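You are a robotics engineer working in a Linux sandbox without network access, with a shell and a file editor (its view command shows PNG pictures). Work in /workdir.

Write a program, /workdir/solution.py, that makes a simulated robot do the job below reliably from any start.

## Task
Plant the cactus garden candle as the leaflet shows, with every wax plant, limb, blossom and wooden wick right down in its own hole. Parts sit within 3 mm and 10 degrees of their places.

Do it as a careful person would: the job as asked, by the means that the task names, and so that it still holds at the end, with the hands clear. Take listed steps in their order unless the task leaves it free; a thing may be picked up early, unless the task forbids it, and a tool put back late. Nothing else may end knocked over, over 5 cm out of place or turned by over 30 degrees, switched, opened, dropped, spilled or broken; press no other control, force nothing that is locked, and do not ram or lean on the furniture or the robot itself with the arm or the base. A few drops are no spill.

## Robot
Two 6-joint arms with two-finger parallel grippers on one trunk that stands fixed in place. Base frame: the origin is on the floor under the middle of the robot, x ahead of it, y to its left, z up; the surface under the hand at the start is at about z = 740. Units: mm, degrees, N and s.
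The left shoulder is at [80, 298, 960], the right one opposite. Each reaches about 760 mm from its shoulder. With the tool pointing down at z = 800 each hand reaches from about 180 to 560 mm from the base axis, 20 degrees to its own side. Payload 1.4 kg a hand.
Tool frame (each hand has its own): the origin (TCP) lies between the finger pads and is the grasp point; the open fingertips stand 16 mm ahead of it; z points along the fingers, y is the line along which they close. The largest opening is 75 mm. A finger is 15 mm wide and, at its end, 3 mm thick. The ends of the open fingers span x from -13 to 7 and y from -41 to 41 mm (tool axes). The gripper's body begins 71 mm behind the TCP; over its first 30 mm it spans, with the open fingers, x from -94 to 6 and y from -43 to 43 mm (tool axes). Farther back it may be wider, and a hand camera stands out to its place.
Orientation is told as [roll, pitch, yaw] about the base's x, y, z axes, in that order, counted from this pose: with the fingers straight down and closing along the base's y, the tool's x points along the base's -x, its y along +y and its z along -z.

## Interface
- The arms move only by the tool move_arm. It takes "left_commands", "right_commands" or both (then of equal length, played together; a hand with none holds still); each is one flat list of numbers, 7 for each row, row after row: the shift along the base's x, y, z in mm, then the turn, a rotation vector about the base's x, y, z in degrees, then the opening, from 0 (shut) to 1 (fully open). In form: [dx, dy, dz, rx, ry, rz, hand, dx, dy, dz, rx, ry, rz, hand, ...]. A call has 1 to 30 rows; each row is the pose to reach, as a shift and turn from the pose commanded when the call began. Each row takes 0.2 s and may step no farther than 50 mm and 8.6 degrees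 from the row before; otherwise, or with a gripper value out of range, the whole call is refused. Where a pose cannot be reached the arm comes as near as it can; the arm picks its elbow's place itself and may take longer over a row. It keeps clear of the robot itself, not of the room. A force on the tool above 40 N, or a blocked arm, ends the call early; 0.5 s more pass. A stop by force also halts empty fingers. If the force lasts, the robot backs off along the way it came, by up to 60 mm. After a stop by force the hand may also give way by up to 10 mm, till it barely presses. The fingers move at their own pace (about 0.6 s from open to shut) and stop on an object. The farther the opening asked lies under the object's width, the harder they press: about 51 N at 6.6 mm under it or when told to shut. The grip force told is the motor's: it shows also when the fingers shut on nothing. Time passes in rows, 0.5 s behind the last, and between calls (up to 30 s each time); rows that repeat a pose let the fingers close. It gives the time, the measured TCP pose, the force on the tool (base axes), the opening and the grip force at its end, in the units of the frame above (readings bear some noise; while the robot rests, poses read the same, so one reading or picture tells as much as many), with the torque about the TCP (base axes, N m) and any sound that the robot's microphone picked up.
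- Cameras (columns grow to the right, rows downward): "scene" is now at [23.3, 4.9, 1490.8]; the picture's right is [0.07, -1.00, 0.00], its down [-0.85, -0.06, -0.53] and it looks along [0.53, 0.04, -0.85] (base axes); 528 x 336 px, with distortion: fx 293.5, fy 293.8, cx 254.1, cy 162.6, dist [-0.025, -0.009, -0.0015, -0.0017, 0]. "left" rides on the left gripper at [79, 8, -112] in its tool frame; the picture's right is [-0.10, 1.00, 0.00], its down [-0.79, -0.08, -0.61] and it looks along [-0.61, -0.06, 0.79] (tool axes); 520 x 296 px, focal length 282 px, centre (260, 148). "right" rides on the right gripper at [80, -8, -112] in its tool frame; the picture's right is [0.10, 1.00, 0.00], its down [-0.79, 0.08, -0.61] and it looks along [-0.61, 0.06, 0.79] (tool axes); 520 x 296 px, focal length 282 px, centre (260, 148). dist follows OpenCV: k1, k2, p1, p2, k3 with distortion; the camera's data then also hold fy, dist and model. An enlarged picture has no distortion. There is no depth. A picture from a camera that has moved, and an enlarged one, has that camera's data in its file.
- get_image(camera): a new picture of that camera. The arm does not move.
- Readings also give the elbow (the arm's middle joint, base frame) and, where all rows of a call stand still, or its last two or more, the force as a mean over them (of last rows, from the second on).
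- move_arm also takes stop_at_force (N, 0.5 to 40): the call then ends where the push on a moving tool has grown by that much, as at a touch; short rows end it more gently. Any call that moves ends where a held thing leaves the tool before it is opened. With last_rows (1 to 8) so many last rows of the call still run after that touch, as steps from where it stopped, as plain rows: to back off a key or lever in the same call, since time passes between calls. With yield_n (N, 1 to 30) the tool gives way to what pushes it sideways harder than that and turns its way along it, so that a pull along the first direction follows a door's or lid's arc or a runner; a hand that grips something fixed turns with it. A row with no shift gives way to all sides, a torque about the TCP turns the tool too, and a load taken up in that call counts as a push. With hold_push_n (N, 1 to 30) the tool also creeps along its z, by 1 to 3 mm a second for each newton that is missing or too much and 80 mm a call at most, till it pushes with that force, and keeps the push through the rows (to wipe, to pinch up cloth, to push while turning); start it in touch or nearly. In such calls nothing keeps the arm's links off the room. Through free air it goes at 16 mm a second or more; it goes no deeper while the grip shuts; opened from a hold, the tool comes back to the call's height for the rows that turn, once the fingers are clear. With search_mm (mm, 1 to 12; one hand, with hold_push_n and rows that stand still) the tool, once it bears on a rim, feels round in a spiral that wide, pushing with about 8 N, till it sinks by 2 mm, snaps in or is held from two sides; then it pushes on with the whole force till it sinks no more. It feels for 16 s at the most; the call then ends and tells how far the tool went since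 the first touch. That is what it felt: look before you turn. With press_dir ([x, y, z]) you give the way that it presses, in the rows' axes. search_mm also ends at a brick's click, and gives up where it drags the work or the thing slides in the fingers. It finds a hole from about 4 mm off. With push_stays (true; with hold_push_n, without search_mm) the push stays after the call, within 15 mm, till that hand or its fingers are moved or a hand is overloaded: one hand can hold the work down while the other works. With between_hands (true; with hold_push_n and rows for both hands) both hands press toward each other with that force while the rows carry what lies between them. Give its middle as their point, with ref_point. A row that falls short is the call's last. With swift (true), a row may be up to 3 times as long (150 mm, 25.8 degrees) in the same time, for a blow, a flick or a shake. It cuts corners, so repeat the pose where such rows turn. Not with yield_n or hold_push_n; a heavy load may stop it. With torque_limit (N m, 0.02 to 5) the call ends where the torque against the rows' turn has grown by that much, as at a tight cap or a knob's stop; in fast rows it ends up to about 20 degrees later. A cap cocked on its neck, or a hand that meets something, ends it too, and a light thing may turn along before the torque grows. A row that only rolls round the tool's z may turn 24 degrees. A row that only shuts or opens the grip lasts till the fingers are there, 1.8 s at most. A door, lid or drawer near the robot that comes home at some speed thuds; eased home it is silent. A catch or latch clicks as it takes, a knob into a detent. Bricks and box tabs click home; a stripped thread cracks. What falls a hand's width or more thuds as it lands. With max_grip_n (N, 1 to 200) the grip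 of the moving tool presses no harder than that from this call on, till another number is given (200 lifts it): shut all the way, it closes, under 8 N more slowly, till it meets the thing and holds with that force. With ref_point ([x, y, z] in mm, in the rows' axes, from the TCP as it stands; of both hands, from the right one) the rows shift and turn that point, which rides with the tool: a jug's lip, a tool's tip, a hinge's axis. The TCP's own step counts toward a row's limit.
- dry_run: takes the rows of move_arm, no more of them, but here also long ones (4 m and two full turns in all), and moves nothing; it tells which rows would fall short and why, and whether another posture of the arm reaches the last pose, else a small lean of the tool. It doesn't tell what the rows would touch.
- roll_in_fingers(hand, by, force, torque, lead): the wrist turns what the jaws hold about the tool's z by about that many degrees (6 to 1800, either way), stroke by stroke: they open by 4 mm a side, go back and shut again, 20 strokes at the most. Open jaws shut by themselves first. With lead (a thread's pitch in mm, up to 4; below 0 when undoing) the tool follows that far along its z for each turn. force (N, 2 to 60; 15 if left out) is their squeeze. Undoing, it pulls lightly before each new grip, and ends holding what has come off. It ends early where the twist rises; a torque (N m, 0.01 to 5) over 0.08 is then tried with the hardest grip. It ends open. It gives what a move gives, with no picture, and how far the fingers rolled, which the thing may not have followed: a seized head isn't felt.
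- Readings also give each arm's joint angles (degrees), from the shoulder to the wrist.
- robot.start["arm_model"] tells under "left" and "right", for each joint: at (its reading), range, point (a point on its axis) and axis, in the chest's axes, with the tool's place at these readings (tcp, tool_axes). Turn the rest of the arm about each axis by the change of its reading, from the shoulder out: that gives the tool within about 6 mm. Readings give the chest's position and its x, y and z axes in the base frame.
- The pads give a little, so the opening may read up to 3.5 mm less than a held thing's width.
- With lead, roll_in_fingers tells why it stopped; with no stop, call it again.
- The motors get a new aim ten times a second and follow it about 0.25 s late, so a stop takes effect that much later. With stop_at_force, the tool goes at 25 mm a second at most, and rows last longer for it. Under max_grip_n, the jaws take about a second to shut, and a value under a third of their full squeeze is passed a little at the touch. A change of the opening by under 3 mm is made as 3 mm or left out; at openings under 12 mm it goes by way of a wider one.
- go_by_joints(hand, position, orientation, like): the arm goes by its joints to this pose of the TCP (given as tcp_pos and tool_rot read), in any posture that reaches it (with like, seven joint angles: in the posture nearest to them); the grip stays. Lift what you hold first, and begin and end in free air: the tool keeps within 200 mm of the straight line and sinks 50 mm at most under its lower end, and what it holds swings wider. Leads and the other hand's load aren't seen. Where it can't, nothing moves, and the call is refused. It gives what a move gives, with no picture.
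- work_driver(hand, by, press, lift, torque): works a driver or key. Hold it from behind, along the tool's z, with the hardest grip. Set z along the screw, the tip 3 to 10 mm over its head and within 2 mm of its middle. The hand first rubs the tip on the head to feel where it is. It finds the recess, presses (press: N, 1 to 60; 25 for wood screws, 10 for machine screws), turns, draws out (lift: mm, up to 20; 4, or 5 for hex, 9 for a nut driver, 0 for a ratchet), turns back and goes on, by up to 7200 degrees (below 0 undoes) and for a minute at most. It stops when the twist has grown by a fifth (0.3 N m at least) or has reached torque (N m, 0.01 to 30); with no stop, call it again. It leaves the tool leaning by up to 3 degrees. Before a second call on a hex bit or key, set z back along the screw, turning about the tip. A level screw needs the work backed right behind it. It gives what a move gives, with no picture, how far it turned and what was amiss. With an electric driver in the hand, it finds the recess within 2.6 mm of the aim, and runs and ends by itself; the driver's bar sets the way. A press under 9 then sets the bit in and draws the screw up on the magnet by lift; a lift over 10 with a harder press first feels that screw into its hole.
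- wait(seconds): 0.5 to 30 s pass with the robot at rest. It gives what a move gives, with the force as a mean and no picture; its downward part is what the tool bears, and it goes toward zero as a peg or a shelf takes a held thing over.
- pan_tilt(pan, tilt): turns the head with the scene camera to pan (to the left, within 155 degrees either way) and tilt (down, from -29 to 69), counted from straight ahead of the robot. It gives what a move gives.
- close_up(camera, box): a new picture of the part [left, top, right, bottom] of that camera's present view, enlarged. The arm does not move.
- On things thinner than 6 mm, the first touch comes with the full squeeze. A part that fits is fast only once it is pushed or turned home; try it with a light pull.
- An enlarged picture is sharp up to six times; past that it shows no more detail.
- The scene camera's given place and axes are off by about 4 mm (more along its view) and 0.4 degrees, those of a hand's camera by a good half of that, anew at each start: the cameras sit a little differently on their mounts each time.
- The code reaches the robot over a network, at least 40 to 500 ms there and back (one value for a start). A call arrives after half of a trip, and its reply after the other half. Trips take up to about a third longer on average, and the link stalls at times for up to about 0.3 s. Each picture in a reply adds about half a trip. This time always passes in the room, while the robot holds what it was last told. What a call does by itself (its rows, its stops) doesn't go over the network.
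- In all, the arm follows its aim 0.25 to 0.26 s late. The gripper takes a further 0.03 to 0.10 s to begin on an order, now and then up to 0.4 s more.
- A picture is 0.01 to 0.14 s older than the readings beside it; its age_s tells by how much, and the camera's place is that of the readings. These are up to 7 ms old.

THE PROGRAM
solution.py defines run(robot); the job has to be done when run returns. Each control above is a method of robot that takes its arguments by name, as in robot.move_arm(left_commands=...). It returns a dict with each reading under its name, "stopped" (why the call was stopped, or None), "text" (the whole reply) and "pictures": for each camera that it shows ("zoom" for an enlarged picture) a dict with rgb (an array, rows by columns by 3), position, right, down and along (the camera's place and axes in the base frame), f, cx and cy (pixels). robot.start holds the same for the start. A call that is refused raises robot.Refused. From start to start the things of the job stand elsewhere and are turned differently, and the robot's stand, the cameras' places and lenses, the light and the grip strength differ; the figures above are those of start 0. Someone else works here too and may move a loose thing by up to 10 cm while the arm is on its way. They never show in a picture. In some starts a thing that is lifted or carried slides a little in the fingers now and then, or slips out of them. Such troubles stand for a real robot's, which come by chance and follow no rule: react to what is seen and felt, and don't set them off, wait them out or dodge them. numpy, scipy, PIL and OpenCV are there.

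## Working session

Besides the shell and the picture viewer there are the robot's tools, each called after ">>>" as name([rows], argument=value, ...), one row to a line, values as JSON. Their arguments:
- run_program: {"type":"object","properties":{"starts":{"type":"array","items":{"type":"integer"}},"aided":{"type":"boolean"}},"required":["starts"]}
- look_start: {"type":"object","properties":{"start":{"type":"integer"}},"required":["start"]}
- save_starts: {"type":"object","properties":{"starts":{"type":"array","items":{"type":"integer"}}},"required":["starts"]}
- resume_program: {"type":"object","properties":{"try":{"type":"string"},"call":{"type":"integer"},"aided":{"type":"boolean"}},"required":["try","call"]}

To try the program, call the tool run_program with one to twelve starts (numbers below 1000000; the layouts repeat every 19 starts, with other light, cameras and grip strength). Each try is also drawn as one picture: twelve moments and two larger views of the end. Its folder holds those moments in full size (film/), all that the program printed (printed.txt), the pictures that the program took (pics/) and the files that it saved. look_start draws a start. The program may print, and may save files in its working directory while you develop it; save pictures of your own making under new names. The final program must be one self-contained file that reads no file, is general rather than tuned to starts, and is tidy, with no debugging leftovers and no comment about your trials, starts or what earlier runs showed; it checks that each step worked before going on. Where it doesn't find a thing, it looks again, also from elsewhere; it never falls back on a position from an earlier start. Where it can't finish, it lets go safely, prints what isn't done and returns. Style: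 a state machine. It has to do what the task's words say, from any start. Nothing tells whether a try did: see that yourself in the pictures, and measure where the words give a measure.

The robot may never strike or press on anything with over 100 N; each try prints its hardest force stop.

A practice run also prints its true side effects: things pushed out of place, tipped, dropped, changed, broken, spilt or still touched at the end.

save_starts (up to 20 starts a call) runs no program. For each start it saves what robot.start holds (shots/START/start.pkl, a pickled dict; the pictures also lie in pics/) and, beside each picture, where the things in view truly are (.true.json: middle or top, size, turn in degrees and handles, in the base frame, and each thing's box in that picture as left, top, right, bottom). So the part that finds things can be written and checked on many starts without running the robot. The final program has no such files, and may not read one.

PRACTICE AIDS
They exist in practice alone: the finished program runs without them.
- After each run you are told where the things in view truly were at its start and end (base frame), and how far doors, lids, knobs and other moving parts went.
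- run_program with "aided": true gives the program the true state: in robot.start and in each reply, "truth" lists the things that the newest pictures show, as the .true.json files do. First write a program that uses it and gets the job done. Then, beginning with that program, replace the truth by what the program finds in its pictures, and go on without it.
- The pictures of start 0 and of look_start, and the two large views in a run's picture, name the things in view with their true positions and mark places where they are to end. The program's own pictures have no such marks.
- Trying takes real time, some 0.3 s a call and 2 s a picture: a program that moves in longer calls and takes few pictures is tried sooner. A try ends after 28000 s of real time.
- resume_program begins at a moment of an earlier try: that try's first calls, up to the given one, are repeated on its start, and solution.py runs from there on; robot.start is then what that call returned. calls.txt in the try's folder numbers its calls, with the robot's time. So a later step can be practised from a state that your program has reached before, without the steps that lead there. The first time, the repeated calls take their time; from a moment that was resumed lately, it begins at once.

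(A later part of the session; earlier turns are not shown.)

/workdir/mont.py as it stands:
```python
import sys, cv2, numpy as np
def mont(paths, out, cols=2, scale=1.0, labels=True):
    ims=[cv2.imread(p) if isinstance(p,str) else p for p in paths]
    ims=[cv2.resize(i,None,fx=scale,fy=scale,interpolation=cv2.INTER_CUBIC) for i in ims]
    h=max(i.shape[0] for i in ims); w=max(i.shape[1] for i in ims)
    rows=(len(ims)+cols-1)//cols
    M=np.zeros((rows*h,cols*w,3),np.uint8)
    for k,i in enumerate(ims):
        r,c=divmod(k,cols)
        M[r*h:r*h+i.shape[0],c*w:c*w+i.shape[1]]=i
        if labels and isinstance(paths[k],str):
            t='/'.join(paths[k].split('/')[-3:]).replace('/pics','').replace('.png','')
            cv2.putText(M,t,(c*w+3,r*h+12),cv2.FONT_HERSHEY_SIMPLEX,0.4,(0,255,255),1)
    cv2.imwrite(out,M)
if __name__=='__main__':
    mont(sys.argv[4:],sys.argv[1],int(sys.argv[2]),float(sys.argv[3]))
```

>>> run_program(starts=[7], aided=true)

```text
start 7: the program ran to its end; ended at 2 s after 12 calls; force stops 0; side effects: none; picture: runs/003_start7/film.png
truly, at the start (base frame, mm): large barrel cactus middle [553.0, 230.0, 777.0], turned -89.0 degrees; tall cactus trunk middle [520.0, 237.0, 792.0], turned -90.0 degrees; small barrel cactus middle [527.0, 424.0, 767.0], turned -114.0 degrees; large cactus pad middle [553.0, -170.0, 785.0], turned 0.0 degrees; cactus arm middle [421.0, -367.0, 769.0], turned 3.0 degrees; cactus arm middle [267.0, -271.0, 748.0], turned 90.0 degrees; small cactus pad middle [458.0, 225.0, 774.0], turned -90.0 degrees; small cactus pad middle [458.0, 300.0, 774.0], turned -90.0 degrees; pink blossom middle [417.0, 291.0, 760.0], turned -42.0 degrees; yellow blossom middle [417.0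, -111.0, 760.0], turned -110.0 degrees; orange blossom middle [503.0, -214.0, 760.0], turned -92.0 degrees; purple rosette middle [631.0, -264.0, 751.0], turned -123.0 degrees; green rosette middle [377.0, -67.0, 762.0], turned -3.0 degrees; red rosette middle [367.0, 152.0, 763.0], turned 109.0 degrees; blue rosette middle [328.0, 299.0, 762.0], turned 78.0 degrees; white rosette middle [551.0, -351.0, 762.0], turned 163.0 degrees
truly, at the end (base frame, mm): large barrel cactus middle [553.0, 230.0, 777.0], turned -89.0 degrees; tall cactus trunk middle [520.0, 237.0, 792.0], turned -90.0 degrees; small barrel cactus middle [527.0, 424.0, 767.0], turned -114.0 degrees; large cactus pad middle [553.0, -170.0, 785.0], turned 0.0 degrees; cactus arm middle [421.0, -367.0, 769.0], turned 3.0 degrees; cactus arm middle [267.0, -271.0, 748.0], turned 90.0 degrees; small cactus pad middle [458.0, 225.0, 774.0], turned -90.0 degrees; small cactus pad middle [458.0, 300.0, 774.0], turned -90.0 degrees; pink blossom middle [417.0, 291.0, 760.0], turned -42.0 degrees; yellow blossom middle [417.0, -111.0, 760.0], turned -110.0 degrees; orange blossom middle [503.0, -214.0, 760.0], turned -92.0 degrees; purple rosette middle [631.0, -264.0, 751.0], turned -123.0 degrees; green rosette middle [377.0, -67.0, 762.0], turned -3.0 degrees; red rosette middle [367.0, 152.0, 763.0], turned 109.0 degrees; blue rosette middle [328.0, 299.0, 762.0], turned 78.0 degrees; white rosette middle [551.0, -351.0, 762.0], turned 163.0 degrees
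0e-01]), 'along': array([ 7.070e-01, -3.000e-04, -7.072e-01]), 'f': 1781.2, 'cx': 488.5, 'cy': 710.9, 'age_s': 0.12, 'rgb': (335, 528, 3)}
{'position': array([ 3.6200e+01, -1.0000e-01,  1.5082e+03]), 'right': array([-4.e-04, -1.e+00,  0.e+00]), 'down': array([-7.072e-01,  3.000e-04, -7.070e-01]), 'along': array([ 7.070e-01, -3.000e-04, -7.072e-01]), 'f': 1781.2, 'cx': 191.1, 'cy': 711.2, 'age_s': 0.134, 'rgb': (335, 528, 3)}
{'position': array([ 3.6200e+01, -1.0000e-01,  1.5082e+03]), 'right': array([-4.e-04, -1.e+00,  0.e+00]), 'down': array([-7.072e-01,  3.000e-04, -7.070e-01]), 'along': array([ 7.070e-01, -3.000e-04, -7.072e-01]), 'f': 1771.1, 'cx': -38.7, 'cy': 709.0, 'age_s': 0.124, 'rgb': (335, 528, 3)}
{'position': array([ 3.6200e+01, -1.0000e-01,  1.5082e+03]), 'right': array([-4.e-04, -1.e+00,  0.e+00]), 'down': array([-7.072e-01,  3.000e-04, -7.070e-01]), 'along': array([ 7.070e-01, -3.000e-04, -7.072e-01]), 'f': 1785.2, 'cx': 489.0, 'cy': 447.8, 'age_s': 0.114, 'rgb': (335, 528, 3)}
{'position': array([ 3.6200e+01, -1.0000e-01,  1.5082e+03]), 'right': array([-4.e-04, -1.e+00,  0.e+00]), 'down': array([-7.072e-01,  3.000e-04, -7.070e-01]), 'along': array([ 7.070e-01, -3.000e-04, -7.072e-01]), 'f': 1785.2, 'cx': 191.5, 'cy': 448.1, 'age_s': 0.114, 'rgb': (335, 528, 3)}
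{'position': array([ 3.6200e+01, -1.0000e-01,  1.5082e+03]), 'right': array([-4.e-04, -1.e+00,  0.e+00]), 'down': array([-7.072e-01,  3.000e-04, -7.070e-01]), 'along': array([ 7.070e-01, -3.000e-04, -7.072e-01]), 'f': 1777.2, 'cx': -38.8, 'cy': 447.4, 'age_s': 0.104, 'rgb': (335, 528, 3)}
{'position': array([ 3.6200e+01, -1.0000e-01,  1.5082e+03]), 'right': array([-4.e-04, -1.e+00,  0.e+00]), 'down': array([-7.072e-01,  3.000e-04, -7.070e-01]), 'along': array([ 7.070e-01, -3.000e-04, -7.072e-01]), 'f': 1096.5, 'cx': 300.7, 'cy': 55.9, 'age_s': 0.108, 'rgb': (335, 528, 3)}
{'position': array([ 3.6200e+01, -1.0000e-01,  1.5082e+03]), 'right': array([-4.e-04, -1.e+00,  0.e+00]), 'down': array([-7.072e-01,  3.000e-04, -7.070e-01]), 'along': array([ 7.070e-01, -3.000e-04, -7.072e-01]), 'f': 896.3, 'cx': 594.9, 'cy': 41.4, 'age_s': 0.131, 'rgb': (335, 528, 3)}
{'position': array([ 3.6200e+01, -1.0000e-01,  1.5082e+03]), 'right': array([-4.e-04, -1.e+00,  0.e+00]), 'down': array([-7.072e-01,  3.000e-04, -7.070e-01]), 'along': array([ 7.070e-01, -3.000e-04, -7.072e-01]), 'f': 891.5, 'cx': -73.6, 'cy': 41.4, 'age_s': 0.111, 'rgb': (335, 528, 3)}
3.29 times; it has an f, cx and cy of its own
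```

```bash
cd /workdir; ls runs/003_start7 runs/003_start7/*/; cat runs/003_start7/calls.txt; head -c 3000 runs/003_start7/printed.txt; python3 mont.py tmp/a.png 3 1.0 runs/003_start7/pics/*zoom*.png
```

```text
runs/003_start7:
calls.txt
film
film.png
pics
printed.txt
solution.py

runs/003_start7/film/:
00_0s.png
01_0s.png
02_0s.png
03_1s.png
04_1s.png
05_1s.png
06_1s.png
07_1s.png
08_1s.png
09_2s.png
10_2s.png
11_2s.png

runs/003_start7/pics/:
000_left.json
000_left.png
000_right.json
000_right.png
000_scene.json
000_scene.png
002_scene.json
002_scene.png
003_zoom.json
003_zoom.png
004_zoom.json
004_zoom.png
005_zoom.json
005_zoom.png
006_zoom.json
006_zoom.png
007_zoom.json
007_zoom.png
008_zoom.json
008_zoom.png
009_zoom.json
009_zoom.png
010_zoom.json
010_zoom.png
011_zoom.json
011_zoom.png
012_zoom.json
012_zoom.png
1 1.2 s pan_tilt
2 1.3 s get_image
3 1.4 s close_up
4 1.5 s close_up
5 1.6 s close_up
6 1.6 s close_up
7 1.7 s close_up
8 1.8 s close_up
9 1.9 s close_up
10 2.0 s close_up
11 2.1 s close_up
12 2.2 s close_up
[{'name': 'large barrel cactus', 'centre': [553.0, 230.0, 777.0], 'size': [48.0, 48.0, 47.0], 'yaw': -89.0, 'tilt': 0, 'foot_top_z': [754.0, 801.0]}, {'name': 'tall cactus trunk', 'centre': [520.0, 237.0, 792.0], 'size': [81.0, 26.0, 96.0], 'yaw': -90.0, 'tilt': 30, 'foot_top_z': [742.0, 841.0]}, {'name': 'small barrel cactus', 'centre': [527.0, 424.0, 767.0], 'size': [36.0, 36.0, 37.0], 'yaw': -114.0, 'tilt': 0, 'foot_top_z': [749.0, 786.0]}, {'name': 'large cactus pad', 'centre': [553.0, -170.0, 785.0], 'size': [48.0, 14.0, 62.0], 'yaw': 0.0, 'tilt': 0, 'foot_top_z': [754.0, 816.0]}, {'name': 'cactus arm', 'centre': [421.0, -367.0, 769.0], 'size': [17.0, 17.0, 40.0], 'yaw': 3.0, 'tilt': 0, 'foot_top_z': [749.0, 789.0]}, {'name': 'cactus arm', 'centre':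 [267.0, -271.0, 748.0], 'size': [17.0, 17.0, 40.0], 'yaw': 90.0, 'tilt': 90, 'foot_top_z': [738.0, 759.0]}, {'name': 'small cactus pad', 'centre': [458.0, 225.0, 774.0], 'size': [25.0, 10.0, 41.0], 'yaw': -90.0, 'tilt': 0, 'foot_top_z': [754.0, 795.0]}, {'name': 'small cactus pad', 'centre': [458.0, 300.0, 774.0], 'size': [25.0, 10.0, 41.0], 'yaw': -90.0, 'tilt': 0, 'foot_top_z': [754.0, 795.0]}, {'name': 'pink blossom', 'centre': [417.0, 291.0, 760.0], 'size': [22.0, 22.0, 22.0], 'yaw': -42.0, 'tilt': 0, 'foot_top_z': [749.0, 771.0]}, {'name': 'yellow blossom', 'centre': [417.0, -111.0, 760.0], 'size': [22.0, 22.0, 22.0], 'yaw': -110.0, 'tilt': 0, 'foot_top_z': [749.0, 771.0]}, {'name': 'orange blossom', 'centre': [503.0, -214.0, 760.0], 'size': [22.0, 22.0, 22.0], 'yaw': -92.0, 'tilt': 0, 'foot_top_z': [749.0, 771.0]}, {'name': 'purple rosette', 'centre': [631.0, -264.0, 751.0], 'size': [29.0, 29.0, 27.0], 'yaw': -123.0, 'tilt': 45, 'foot_top_z': [727.0, 775.0]}, {'name': 'green rosette', 'centre': [377.0, -67.0, 762.0], 'size': [29.0, 29.0, 27.0], 'yaw': -3.0, 'tilt': 0, 'foot_top_z': [749.0, 776.0]}, {'name': 'red rosette', 'centre': [367.0, 152.0, 763.0], 'size': [29.0, 29.0, 27.0], 'yaw': 109.0, 'tilt': 0, 'foot_top_z': [749.0, 776.0]}, {'name': 'blue rosette', 'centre': [328.0, 299.0, 762.0], 'size': [29.0, 29.0, 26.0], 'yaw': 78.0, 'tilt': 0, 'foot_top_z': [749.0, 775.0]}, {'name': 'white rosette', 'centre': [551.0, -351.0, 762.0], 'size': [29.0, 29.0, 27.0], 'yaw': 163.0, 'tilt': 0, 'foot_top_z': [749.0, 776.0]}]
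{'position': array([ 3.6200e+01, -1.0000e-01,  1.5082e+03]), 'right': array([-4.e-04, -1.e+00,  0.e+00]), 'down': array([-7.072e-01,  3.000e-04, -7.070e-01]), 'along': array([ 7.070e-01, -3.000e-04, -7.072e-01]), 'f': 819.1, 'cx': 275.8, 'cy': 372.6, 'age_s': 0.107, 'rgb': (335, 528, 3)}
{'position': array([ 3.6200e+01, -1.0000e-01,  1.5082e+03]), 'right': array([-4.e-04, -1.e+00,  0.e+00]), 'down': array([-7.072e-01,  3.000e-04, -7.070e-01]), 'along': array([ 7.070e-01, -3.000e-04, -7.072e-01]), 'f': 1781.2, 'cx': 488.5, 'cy': 710.9, 'age_s': 0.12, 'rgb': (335, 528, 3)}
{'position': array([ 3.6200e+01, -1.0000e-01,  1.5082e+03]), 'right': array([-4.e-04, -1.e+00,  0.e+00]), 'do
```

View /workdir/tmp/a.png

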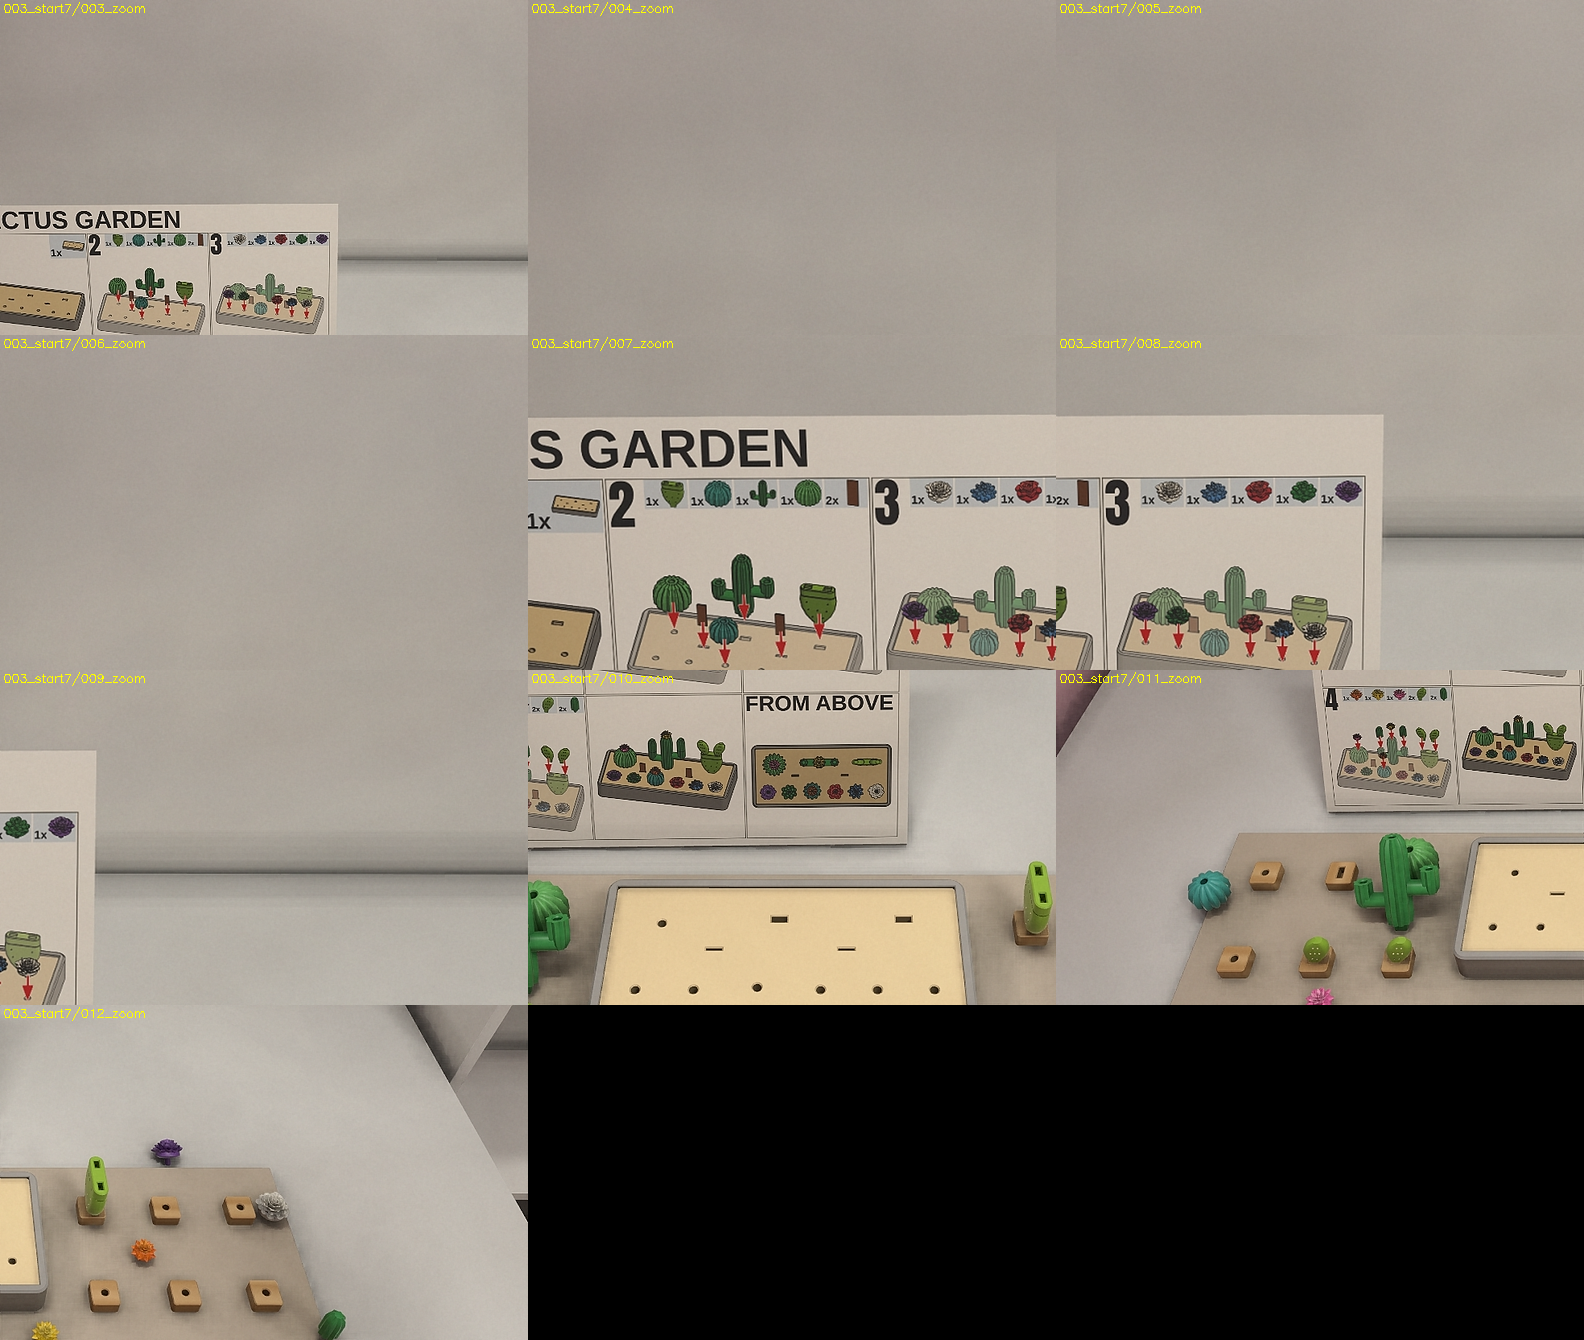

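View /workdir/runs/003_start7/film.png

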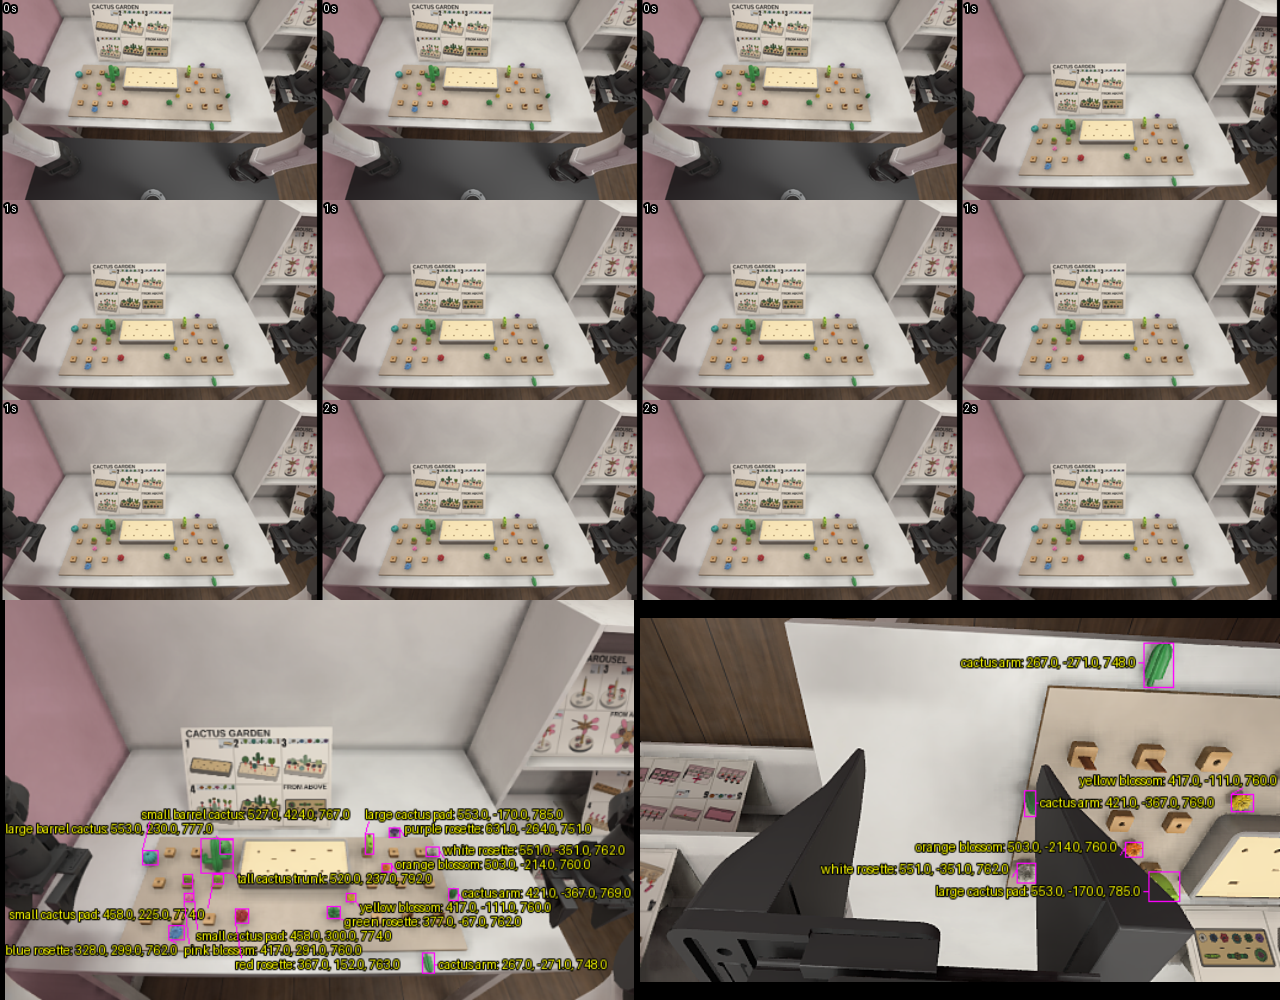

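```bash
cd /workdir; cat > solution.py <<'EOF'
import numpy as np, cv2, time
def run(robot):
    r=robot.pan_tilt(pan=0,tilt=45)
    t=time.time()
    for box in ([150,120,238,176],[200,120,288,176],[150,150,238,206],[200,150,288,206]):
        r=robot.close_up(camera='scene',box=box)
        print('zoom',time.time()-t); t=time.time()
    r=robot.move_arm(left_commands=[0,-10,0,0,0,0,1])
    print('move',time.time()-t,list(r['pictures'].keys()),type(r),type(r['pictures'])); t=time.time()
    print(r['text'])
    r=robot.move_arm(left_commands=[0,-10,0,0,0,0,1]*20, right_commands=[0,0,0,0,0,0,1]*20)
    print('move',time.time()-t,list(r['pictures'].keys())); t=time.time()
    r=robot.wait(seconds=5)
    print('wait',time.time()-t); t=time.time()
    r=robot.get_image(camera='left')
    print('img',time.time()-t); t=time.time()
    r=robot.dry_run(left_commands=[400,0,0,0,0,0,1])
    print('dry',time.time()-t,r); t=time.time()
    print(dir(robot))
    import os
    print(os.cpu_count())
EOF
```

```text
(no output)
```

>>> run_program(starts=[7])

```text
start 7: the program ran to its end; ended at 13 s after 10 calls; force stops 0; side effects: none; picture: runs/004_start7/film.png
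truly, at the start (base frame, mm): large barrel cactus middle [553.0, 230.0, 777.0], turned -89.0 degrees; tall cactus trunk middle [520.0, 237.0, 792.0], turned -90.0 degrees; small barrel cactus middle [527.0, 424.0, 767.0], turned -114.0 degrees; large cactus pad middle [553.0, -170.0, 785.0], turned 0.0 degrees; cactus arm middle [421.0, -367.0, 769.0], turned 3.0 degrees; cactus arm middle [267.0, -271.0, 748.0], turned 90.0 degrees; small cactus pad middle [458.0, 225.0, 774.0], turned -90.0 degrees; small cactus pad middle [458.0, 300.0, 774.0], turned -90.0 degrees; pink blossom middle [417.0, 291.0, 760.0], turned -42.0 degrees; yellow blossom middle [417.0, -111.0, 760.0], turned -110.0 degrees; orange blossom middle [503.0, -214.0, 760.0], turned -92.0 degrees; purple rosette middle [631.0, -264.0, 751.0], turned -123.0 degrees; green rosette middle [377.0, -67.0, 762.0], turned -3.0 degrees; red rosette middle [367.0, 152.0, 763.0], turned 109.0 degrees; blue rosette middle [328.0, 299.0, 762.0], turned 78.0 degrees; white rosette middle [551.0, -351.0, 762.0], turned 163.0 degrees
truly, at the end (base frame, mm): large barrel cactus middle [553.0, 230.0, 777.0], turned -89.0 degrees; tall cactus trunk middle [520.0, 237.0, 792.0], turned -90.0 degrees; small barrel cactus middle [527.0, 424.0, 767.0], turned -114.0 degrees; large cactus pad middle [553.0, -170.0, 785.0], turned 0.0 degrees; cactus arm middle [421.0, -367.0, 769.0], turned 3.0 degrees; cactus arm middle [267.0, -271.0, 748.0], turned 90.0 degrees; small cactus pad middle [458.0, 225.0, 774.0], turned -90.0 degrees; small cactus pad middle [458.0, 300.0, 774.0], turned -90.0 degrees; pink blossom middle [417.0, 291.0, 760.0], turned -42.0 degrees; yellow blossom middle [417.0, -111.0, 760.0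], turned -110.0 degrees; orange blossom middle [503.0, -214.0, 760.0], turned -92.0 degrees; purple rosette middle [631.0, -264.0, 751.0], turned -123.0 degrees; green rosette middle [377.0, -67.0, 762.0], turned -3.0 degrees; red rosette middle [367.0, 152.0, 763.0], turned 109.0 degrees; blue rosette middle [328.0, 299.0, 762.0], turned 78.0 degrees; white rosette middle [551.0, -351.0, 762.0], turned 163.0 degrees
zoom 0.30889391899108887
zoom 0.276935338973999
zoom 0.24715209007263184
zoom 0.3057560920715332
move 0.34720468521118164 [] <class 'dict'> <class 'dict'>
t: 2.4
left_tcp_pos: [269.8, 445.4, 976.2]
left_tool_rot: [0.7, 0.2, -0.1]
left_wrist_force: [0.9, 1.2, 0.5]
left_torque: [-0.03, 0.0, -0.01]
left_finger_gap: 75.0
left_gripper_force: 0.0
left_joint angles: [-29.4, 4.3, 0.0, 101.0, 74.5, 90.7, -29.5]
left_elbow: [95.2, 319.0, 1223.0]
right_tcp_pos: [254.4, -471.6, 976.7]
right_tool_rot: [-0.5, -0.2, 0.0]
right_wrist_force: [-0.5, -0.2, -0.1]
right_torque: [-0.01, 0.02, 0.01]
right_finger_gap: 75.0
right_gripper_force: 0.0
right_joint angles: [-35.6, 4.3, 0.0, 100.9, 74.4, 90.3, -35.6]
right_elbow: [92.0, -323.1, 1223.1]
left joints allow a turn about the tool's z of: [90.0, -160.0]
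chest position: [-0.0, 0.2, 960.1]
chest axes: [[1.0, 0.0, 0.0], [0.0, 1.0, 0.0], [0.0, 0.0, 1.0]]
head pan, tilt: [0.0, 44.9]
move 1.6576452255249023 []
wait 2.075686454772949
img 0.4156203269958496
dry 0.11139321327209473 {'stopped': None, 'text': 'left hand would fall short: row 1 (row 1: joint 4 at its end (1 is at the shoulder); short by 240.0 mm and 0.0 degrees; no clear posture reaches the last pose from here)', 'left hand would fall short': 'row 1 (row 1: joint 4 at its end (1 is at the shoulder); short by 240.0 mm and 0.0 degrees; no clear posture reaches the last pose from here)', 'pictures': {}}
['Refused', '__class__', '__delattr__', '__dict__', '__dir__', '__doc__', '__eq__', '__firstlineno__', '__format__', '__ge__', '__getattr__', '__getattribute__', '__getstate__', '__gt__', '__hash__', '__init__', '__init_subclass__', '__le__', '__lt__', '__module__', '__ne__', '__new__', '__reduce__', '__reduce_ex__', '__repr__', '__setattr__', '__sizeof__', '__static_attributes__', '__str__', '__subclasshook__', '__weakref__', '_answer', '_n', 'start']
2
```

```bash
cd /workdir; R=$(ls -d runs/*|tail -1); cat $R/printed.txt; ls $R/pics; python3 mont.py tmp/a.png 2 1.5 $R/pics/*zoom*.png
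```

```text
zoom 0.30889391899108887
zoom 0.276935338973999
zoom 0.24715209007263184
zoom 0.3057560920715332
move 0.34720468521118164 [] <class 'dict'> <class 'dict'>
t: 2.4
left_tcp_pos: [269.8, 445.4, 976.2]
left_tool_rot: [0.7, 0.2, -0.1]
left_wrist_force: [0.9, 1.2, 0.5]
left_torque: [-0.03, 0.0, -0.01]
left_finger_gap: 75.0
left_gripper_force: 0.0
left_joint angles: [-29.4, 4.3, 0.0, 101.0, 74.5, 90.7, -29.5]
left_elbow: [95.2, 319.0, 1223.0]
right_tcp_pos: [254.4, -471.6, 976.7]
right_tool_rot: [-0.5, -0.2, 0.0]
right_wrist_force: [-0.5, -0.2, -0.1]
right_torque: [-0.01, 0.02, 0.01]
right_finger_gap: 75.0
right_gripper_force: 0.0
right_joint angles: [-35.6, 4.3, 0.0, 100.9, 74.4, 90.3, -35.6]
right_elbow: [92.0, -323.1, 1223.1]
left joints allow a turn about the tool's z of: [90.0, -160.0]
chest position: [-0.0, 0.2, 960.1]
chest axes: [[1.0, 0.0, 0.0], [0.0, 1.0, 0.0], [0.0, 0.0, 1.0]]
head pan, tilt: [0.0, 44.9]
move 1.6576452255249023 []
wait 2.075686454772949
img 0.4156203269958496
dry 0.11139321327209473 {'stopped': None, 'text': 'left hand would fall short: row 1 (row 1: joint 4 at its end (1 is at the shoulder); short by 240.0 mm and 0.0 degrees; no clear posture reaches the last pose from here)', 'left hand would fall short': 'row 1 (row 1: joint 4 at its end (1 is at the shoulder); short by 240.0 mm and 0.0 degrees; no clear posture reaches the last pose from here)', 'pictures': {}}
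['Refused', '__class__', '__delattr__', '__dict__', '__dir__', '__doc__', '__eq__', '__firstlineno__', '__format__', '__ge__', '__getattr__', '__getattribute__', '__getstate__', '__gt__', '__hash__', '__init__', '__init_subclass__', '__le__', '__lt__', '__module__', '__ne__', '__new__', '__reduce__', '__reduce_ex__', '__repr__', '__setattr__', '__sizeof__', '__static_attributes__', '__str__', '__subclasshook__', '__weakref__', '_answer', '_n', 'start']
2
000_left.json
000_left.png
000_right.json
000_right.png
000_scene.json
000_scene.png
002_zoom.json
002_zoom.png
003_zoom.json
003_zoom.png
004_zoom.json
004_zoom.png
005_zoom.json
005_zoom.png
011_left.json
011_left.png
```

View /workdir/tmp/a.png

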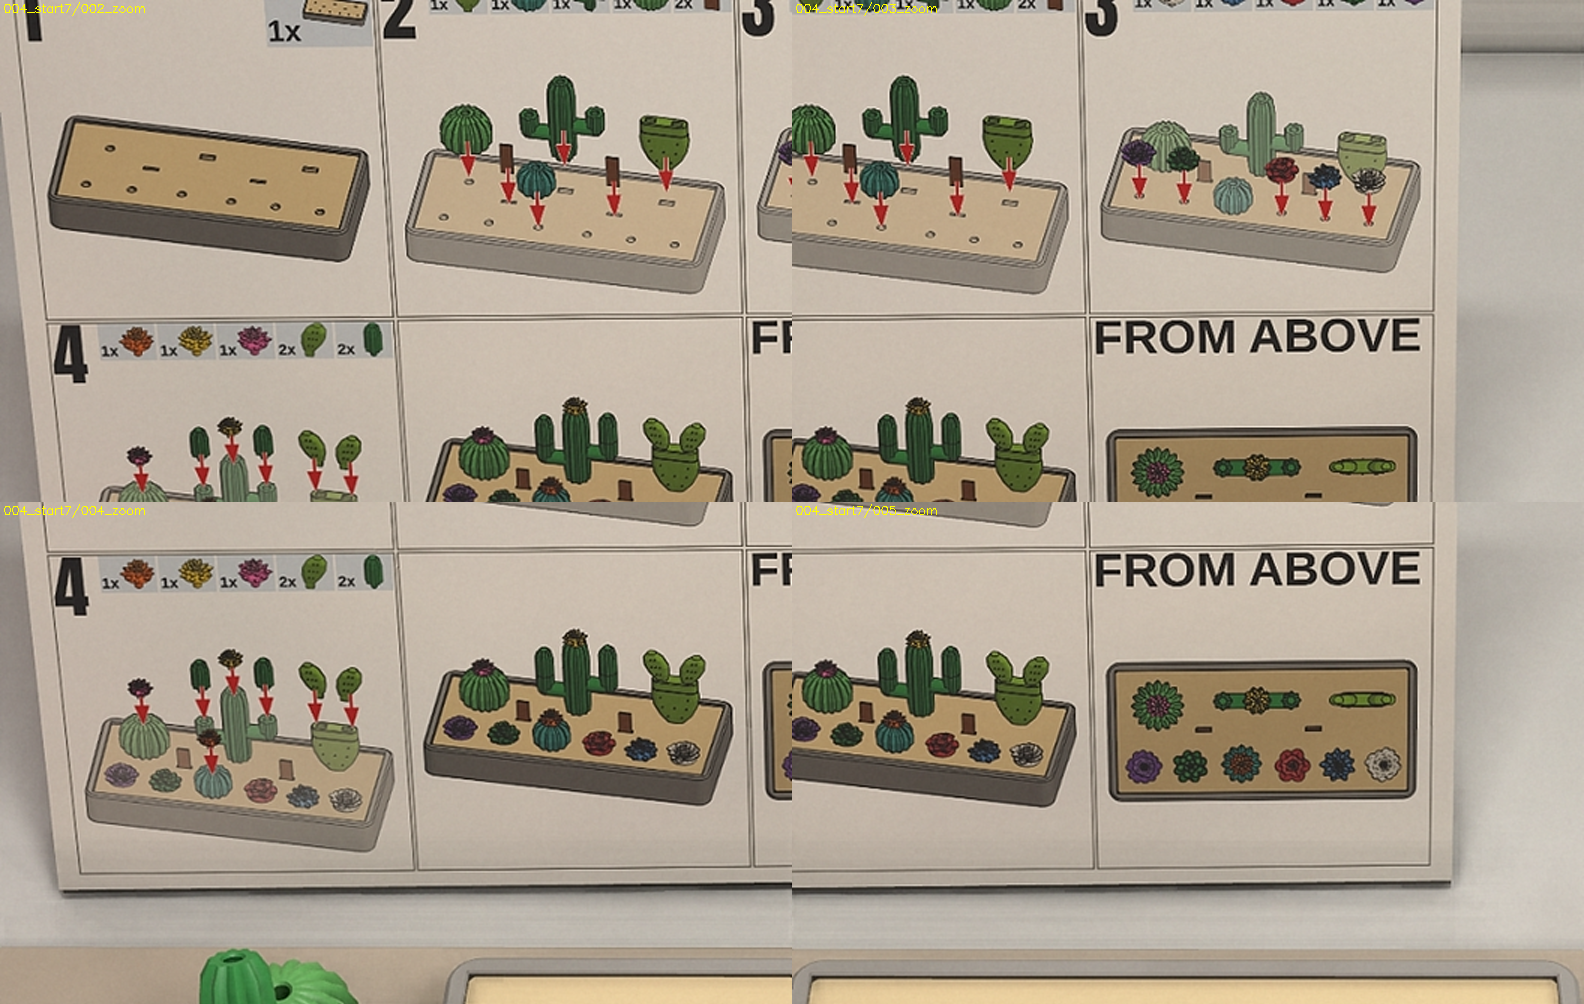

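```bash
cd /workdir; mkdir -p src; cat > src/kin0.py <<'EOF'
import numpy as np, cv2, time, pickle
from scipy.spatial.transform import Rotation as Rot
R0=np.diag([-1.,1.,-1.])
def rpy2R(r): return Rot.from_euler('xyz',r,degrees=True).as_matrix()@R0
def R2rpy(R): return Rot.from_matrix(R@R0).as_euler('xyz',degrees=True)
def rv(v): return cv2.Rodrigues(np.asarray(v,float))[0]
def vr(R): return Rot.from_matrix(R).as_rotvec()
def T(R,p):
    M=np.eye(4); M[:3,:3]=R; M[:3,3]=p; return M
IDX=[0,1,3,4,5,6]
class Kin:
    def __init__(s,m,chest=(0,0,960)):
        s.at=np.array(m['at'])[IDX]; s.rng=np.array(m['range'])[IDX]
        s.pt=np.array(m['point'])[IDX]+chest; s.ax=np.array(m['axis'])[IDX]; s.ax/=np.linalg.norm(s.ax,axis=1)[:,None]
        u,_,vt=np.linalg.svd(np.array(m['tool_axes']).T)
        s.M=T(u@vt,np.array(m['tcp'])+chest)
    def fk(s,q,jac=False):
        A=np.eye(4); J=np.zeros((6,6)); P=[];W=[]
        for i in range(6):
            P.append(A[:3,:3]@s.pt[i]+A[:3,3]); W.append(A[:3,:3]@s.ax[i])
            R=rv(s.ax[i]*np.radians(q[i]-s.at[i]))
            A=A@T(R,s.pt[i]-R@s.pt[i])
        A=A@s.M
        if not jac: return A
        P=np.array(P);W=np.array(W)
        J[:3]=np.cross(W,A[:3,3]-P).T; J[3:]=W.T
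        return A,J,P
    def ik(s,G,q=None,margin=2):
        q=s.at.copy() if q is None else np.array(q,float)
        for it in range(60):
            A,J,_=s.fk(q,True)
            e=np.r_[G[:3,3]-A[:3,3],200*vr(G[:3,:3]@A[:3,:3].T)]
            if np.linalg.norm(e)<0.05: break
            J[3:]*=200
            d=np.degrees(np.linalg.solve(J.T@J+25*np.eye(6),J.T@e))
            d*=min(1,20/np.abs(d).max())
            q=np.clip(q+d,s.rng[:,0]+margin,s.rng[:,1]-margin)
        return q,np.linalg.norm(e)
def pose(r,h): return T(rpy2R(r[h+'_tool_rot']),r[h+'_tcp_pos'])
def tool(p,az=0,lean=0,roll=0):
    R=rv([0,0,np.radians(az)])@rv([0,-np.radians(lean),0])@R0@rv([0,0,np.radians(roll)])
    return T(R,p)
EOF
cat > tmp/t1.py <<'EOF'
import sys; sys.path.insert(0,'src')
from kin0 import *
np.set_printoptions(precision=2,suppress=True,linewidth=150)
s=pickle.load(open('shots/0/start.pkl','rb'))
for h in ('left','right'):
    K=Kin(s['arm_model'][h])
    q0=np.array([0,0,90,0,90,0.])
    A,J,P=K.fk(q0,True); print(h,A,P,J[3:].T,sep='\n')
K=Kin(s['arm_model']['left'])
for z in (760,790,830,870):
  for lean in (0,10,20,30,40,50,60,70,80,90):
    ok=[]
    for r in range(150,800,10):
        q,e=K.ik(tool([60+r,300,z],0,lean),[0,30,90,30,90,0])
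        if e<0.5: ok.append((r,q))
    if ok: print(z,lean,ok[0][0],ok[-1][0],ok[0][1],ok[-1][1])
# dish
import json
j=json.load(open('runs/003_start7/pics/010_zoom.json')); print(j)
def bp(u,v,z):
    d=np.array(j['along'])+np.array(j['right'])*(u-j['cx'])/j['f']+np.array(j['down'])*(v-j['cy'])/j['f']
    p=np.array(j['position']); return p+d*(z-p[2])/d[2]
for u,v in [(662,923),(779,919),(904,919),(714,948),(846,948),(635,989),(693,989),(757,987),(820,989),(877,989),(934,989)]:
    print(bp(u-528,v-670,775))
EOF
python3 tmp/t1.py
```

```text
left
[[  -0.      0.      1.    565.29]
 [  -0.      1.     -0.    299.98]
 [  -1.     -0.     -0.   1239.92]
 [   0.      0.      0.      1.  ]]
[[  60.    300.    919.1 ]
 [  79.97  300.01  960.  ]
 [  80.04  300.01 1224.03]
 [ 325.07  300.   1283.97]
 [ 399.04  300.02 1323.41]
 [ 434.37  299.93 1283.95]]
[[ 0.  0. -1.]
 [ 0.  1.  0.]
 [ 0.  1. -0.]
 [ 0.  1. -0.]
 [ 0. -0.  1.]
 [-1.  0.  0.]]
right
[[  -0.     -0.      1.    565.32]
 [  -0.      1.      0.   -299.94]
 [  -1.     -0.     -0.   1239.92]
 [   0.      0.      0.      1.  ]]
[[  60.   -300.    919.1 ]
 [  80.03 -299.96  960.  ]
 [  80.01 -299.97 1224.03]
 [ 325.01 -299.93 1283.98]
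 [ 399.   -299.98 1323.48]
 [ 434.31 -300.04 1283.94]]
[[ 0.  0.  1.]
 [-0.  1.  0.]
 [-0.  1.  0.]
 [-0.  1. -0.]
 [-0. -0. -1.]
 [ 1.  0. -0.]]
760 0 150 490 [  0.    10.72 153.36  15.91  90.     0.01] [-0.   82.57 19.77 77.64 90.   -0.  ]
760 10 150 530 [  0.01   1.65 162.66   5.68  90.     0.01] [-0.   79.27 25.57 65.14 90.   -0.  ]
760 20 150 570 [  0.01  -6.94 172.01  -5.07  90.     0.01] [-0.   77.28 30.4  52.31 90.   -0.  ]
760 30 200 610 [  0.01   0.78 171.   -21.79  90.01   0.01] [-0.   77.1  33.2  39.68 90.   -0.  ]
760 40 240 650 [  0.    10.65 171.56 -42.21  90.01   0.  ] [-0.   79.46 32.47 28.05 90.   -0.  ]
760 50 270 690 [  0.    24.68 172.71 -67.39  90.01   0.  ] [-0.   86.48 23.64 19.86 90.   -0.  ]
760 60 320 720 [  0.    39.06 166.68 -85.75  90.01   0.  ] [-0.   91.88 19.39  8.72 90.   -0.  ]
760 70 420 740 [  0.    48.27 147.24 -85.52  90.01  -0.  ] [-0.   94.63 21.73 -6.37 90.   -0.  ]
760 80 510 750 [ -0.    59.24 126.72 -85.97  90.    -0.  ] [ -0.    97.73  24.35 -22.09  90.    -0.  ]
760 90 590 750 [ -0.    71.55 103.87 -85.43  90.    -0.  ] [ -0.   102.4   24.51 -36.92  90.    -0.  ]
790 0 150 480 [  0.     2.64 151.2   26.15  90.     0.01] [-0.   72.57 33.18 74.24 90.   -0.  ]
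790 10 150 530 [  0.01  -8.18 159.81  18.36  90.     0.01] [-0.   81.72 13.76 74.4  90.   -0.  ]
790 20 150 570 [  0.01 -19.98 168.4   11.57  90.     0.01] [-0.   76.91 24.33 58.75 90.   -0.  ]
790 30 180 610 [  0.01 -19.94 171.93  -2.    90.01   0.01] [-0.   75.67 29.27 45.05 90.   -0.  ]
790 40 230 650 [  0.01  -7.69 171.84 -24.16  90.01   0.  ] [-0.   77.28 30.05 32.66 90.   -0.  ]
790 50 270 690 [  0.     6.66 172.49 -49.15  90.01   0.  ] [-0.   83.39 23.13 23.46 90.   -0.  ]
790 60 300 720 [  0.    24.63 172.78 -77.41  90.01   0.  ] [-0.   86.11 24.39  9.49 90.   -0.  ]
790 70 390 740 [  0.    38.81 156.35 -85.16  90.01  -0.  ] [-0.   87.53 29.46 -7.   90.   -0.  ]
790 80 490 750 [ -0.    51.34 134.46 -85.81  90.    -0.  ] [ -0.    89.7   34.04 -23.75  90.    -0.  ]
790 90 580 760 [ -0.    64.68 110.32 -85.    90.    -0.  ] [ -0.   100.83  20.52 -31.36  90.    -0.  ]
830 0 150 470 [  0.    -5.87 146.79  39.07  90.     0.01] [-0.   66.32 36.47 77.2  90.   -0.  ]
830 10 150 520 [  0.01 -17.62 154.38  33.23  90.     0.01] [-0.   72.45 23.4  74.14 90.   -0.  ]
830 20 150 560 [  0.01 -30.66 161.88  28.78  90.     0.01] [-0.   69.7  29.67 60.61 90.   -0.  ]
830 30 150 600 [  0.01 -46.08 169.07  27.    90.01   0.01] [-0.   68.56 34.36 47.07 90.   -0.  ]
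830 40 190 650 [  0.01 -41.53 172.49   9.02  90.01   0.01] [-0.   78.65 18.17 43.17 90.   -0.  ]
830 50 250 680 [  0.01 -20.56 172.87 -22.31  90.01   0.  ] [-0.   73.14 34.79 22.06 90.   -0.  ]
830 60 300 720 [  0.     0.91 172.   -52.92  90.01   0.  ] [-0.   82.47 22.71 14.8  90.   -0.  ]
830 70 330 740 [  0.    21.42 171.68 -83.11  90.01  -0.  ] [-0.   81.54 32.54 -4.09 90.   -0.  ]
830 80 450 760 [  0.    39.07 146.79 -85.87  90.01  -0.  ] [ -0.    88.73  26.62 -15.36  90.    -0.  ]
830 90 560 760 [ -0.    54.86 119.47 -84.34  90.    -0.  ] [ -0.    89.17  35.42 -34.6   90.    -0.  ]
870 0 150 460 [  0.   -11.77 140.93  50.83  90.     0.01] [-0.   62.   35.75 82.24 90.   -0.  ]
870 10 150 510 [  0.01 -23.37 147.58  45.79  90.     0.01] [-0.   69.04 20.98 79.97 90.   -0.  ]
870 20 150 550 [  0.01 -35.98 154.16  41.81  90.     0.01] [-0.   65.53 28.76 65.7  90.   -0.  ]
870 30 150 590 [  0.01 -50.11 160.53  39.57  90.01   0.01] [-0.   63.76 34.67 51.56 90.   -0.  ]
870 40 150 640 [  0.02 -66.6  166.4   40.2   90.01   0.01] [-0.   71.03 24.39 44.57 90.   -0.  ]
870 50 160 680 [  0.02 -81.41 171.72  39.68  90.02   0.02] [-0.   73.41 25.16 31.43 90.   -0.  ]
870 60 270 710 [  0.01 -29.39 173.   -23.67  90.01   0.  ] [-0.   72.59 33.6  13.81 90.   -0.  ]
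870 70 320 740 [  0.    -3.05 172.62 -59.58  90.01  -0.  ] [-0.   77.78 31.03  1.18 90.   -0.  ]
870 80 390 760 [  0.    22.42 162.13 -84.55  90.01  -0.  ] [ -0.    82.6   30.   -12.62  90.    -0.  ]
870 90 520 770 [ -0.    42.93 132.35 -85.28  90.    -0.  ] [ -0.    87.8   28.78 -26.59  90.    -0.  ]
{'position': [36.2, -0.1, 1508.2], 'right': [-0.0004, -1.0, 0.0], 'down': [-0.7072, 0.0003, -0.707], 'along': [0.707, -0.0003, -0.7072], 'f': 1096.5, 'cx': 300.7, 'cy': 55.9, 'age_s': 0.108}
[545.87 133.29 775.  ]
[549.69  39.64 775.  ]
[549.65 -60.86 775.  ]
[522.29  89.88 775.  ]
[522.25 -13.91 775.  ]
[485.55 147.42 775.  ]
[485.53 103.19 775.  ]
[487.25  54.47 775.  ]
[485.49   6.34 775.  ]
[485.48 -37.12 775.  ]
[485.46 -80.59 775.  ]
```

```bash
cd /workdir; cat > src/dev0.py <<'EOF'
class Bot:
    def __init__(s,robot):
        s.robot=robot; s.r=dict(robot.start); s.log=[]
        s.K={h:Kin(robot.start['arm_model'][h]) for h in ('left','right')} if 'arm_model' in robot.start else None
        s.grip={'left':1,'right':1}
    def call(s,name,**k):
        r=getattr(s.robot,name)(**k); s.r.update(r); return r
    def pose(s,h): return pose(s.r,h)
    def move(s,h,G,grip=None,step=40,hold=1,**k):
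        if grip is not None: s.grip[h]=grip
        P=s.pose(h); d=G[:3,3]-P[:3,3]; w=np.degrees(vr(G[:3,:3]@P[:3,:3].T))
        n=int(max(np.linalg.norm(d)/step,np.linalg.norm(w)/8))+1
        rows=[]
        for i in list(range(1,n+1))+[n]*hold: rows+=[*(d*i/n),*(w*i/n),s.grip[h]]
        r=s.call('move_arm',**{h+'_commands':[float(x) for x in rows]},**k)
        if r['stopped']: print('stopped',r['stopped'])
        return r
    def shot(s,cam,box=None,tag=''):
        r=s.call('get_image',camera=cam) if box is None else s.call('close_up',camera=cam,box=[float(b) for b in box])
        p=r['pictures'][cam if box is None else 'zoom']
        s.log.append(dict(tag=tag,cam=cam,pic=p,r={k:v for k,v in s.r.items() if k not in('pictures','text','arm_model')}))
        return p
    def save(s): pickle.dump(s.log,open('log.pkl','wb'))
def proj(p,X):
    d=np.asarray(X,float)-p['position']; z=d@p['along']
    return np.array([p['cx']+p['f']*(d@p['right'])/z,p['cy']+p['f']*(d@p['down'])/z]).T
def boxat(uv,zoom,cam):
    W,H=(528,336) if cam=='scene' else (520,296)
    w,h=W/zoom/2,H/zoom/2
    u=np.clip(uv[0],w,W-w); v=np.clip(uv[1],h,H-h)
    return [u-w,v-h,u+w,v+h]
EOF
cat > tmp/e.py <<'EOF'
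def run(robot):
    b=Bot(robot)
    b.call('pan_tilt',pan=0,tilt=50)
    b.move('right',tool([400,-110,900],0,0))
    b.move('left',tool([400,200,930],-90,60))
    for k,(az,lean) in enumerate([(0,0),(45,0),(90,0),(-45,0),(0,45)]):
        b.move('right',tool([400,-110,900],az,lean))
        p=b.shot('scene'); b.shot('scene',boxat(proj(p,b.pose('right')[:3,3]+[0,0,50]),2.5,'scene'))
        p=b.shot('left')
        print(b.r['right_tcp_pos'],b.r['right_tool_rot'],b.r['left_tcp_pos'],b.r['left_tool_rot'])
    b.save()
EOF
cat src/kin0.py src/dev0.py tmp/e.py > solution.py
```

```text
(no output)
```

>>> run_program(starts=[7])

```text
start 7: the program ran to its end; ended at 20 s after 23 calls; force stops 0; side effects: none; picture: runs/005_start7/film.png
truly, at the start (base frame, mm): large barrel cactus middle [553.0, 230.0, 777.0], turned -89.0 degrees; tall cactus trunk middle [520.0, 237.0, 792.0], turned -90.0 degrees; small barrel cactus middle [527.0, 424.0, 767.0], turned -114.0 degrees; large cactus pad middle [553.0, -170.0, 785.0], turned 0.0 degrees; cactus arm middle [421.0, -367.0, 769.0], turned 3.0 degrees; cactus arm middle [267.0, -271.0, 748.0], turned 90.0 degrees; small cactus pad middle [458.0, 225.0, 774.0], turned -90.0 degrees; small cactus pad middle [458.0, 300.0, 774.0], turned -90.0 degrees; pink blossom middle [417.0, 291.0, 760.0], turned -42.0 degrees; yellow blossom middle [417.0, -111.0, 760.0], turned -110.0 degrees; orange blossom middle [503.0, -214.0, 760.0], turned -92.0 degrees; purple rosette middle [631.0, -264.0, 751.0], turned -123.0 degrees; green rosette middle [377.0, -67.0, 762.0], turned -3.0 degrees; red rosette middle [367.0, 152.0, 763.0], turned 109.0 degrees; blue rosette middle [328.0, 299.0,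 762.0], turned 78.0 degrees; white rosette middle [551.0, -351.0, 762.0], turned 163.0 degrees
truly, at the end (base frame, mm): large barrel cactus middle [553.0, 230.0, 777.0], turned -89.0 degrees; tall cactus trunk middle [520.0, 237.0, 792.0], turned -90.0 degrees; small barrel cactus middle [527.0, 424.0, 767.0], turned -114.0 degrees; large cactus pad middle [553.0, -170.0, 785.0], turned 0.0 degrees; cactus arm middle [421.0, -367.0, 769.0], turned 3.0 degrees; cactus arm middle [267.0, -271.0, 748.0], turned 90.0 degrees; small cactus pad middle [458.0, 225.0, 774.0], turned -90.0 degrees; pink blossom middle [417.0, 291.0, 760.0], turned -42.0 degrees; yellow blossom middle [417.0, -111.0, 760.0], turned -110.0 degrees; orange blossom middle [503.0, -214.0, 760.0], turned -92.0 degrees; purple rosette middle [631.0, -264.0, 751.0], turned -123.0 degrees; green rosette middle [377.0, -67.0, 762.0], turned -3.0 degrees; red rosette middle [367.0, 152.0, 763.0], turned 109.0 degrees; blue rosette middle [328.0, 299.0, 762.0], turned 78.0 degrees; white rosette middle [551.0, -351.0, 762.0], turned 163.0 degrees; wooden wick middle [363.0, -245.0, 769.0], turned -90.0 degrees
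[399.6, -109.9, 899.0] [-0.3, 0.2, 0.2] [399.9, 200.8, 929.5] [0.1, -59.7, -89.7]
[401.6, -111.2, 899.4] [-0.1, 0.0, 44.3] [399.9, 200.7, 929.6] [0.1, -59.7, -89.7]
[399.3, -110.0, 898.3] [0.2, 0.3, 90.1] [400.0, 200.7, 929.6] [0.1, -59.7, -89.8]
[399.6, -109.2, 899.9] [-0.6, -0.2, -44.5] [400.1, 200.6, 929.7] [0.2, -59.7, -89.8]
[401.5, -110.9, 900.8] [0.6, -44.9, -0.5] [400.1, 200.6, 929.7] [0.2, -59.7, -89.8]
```

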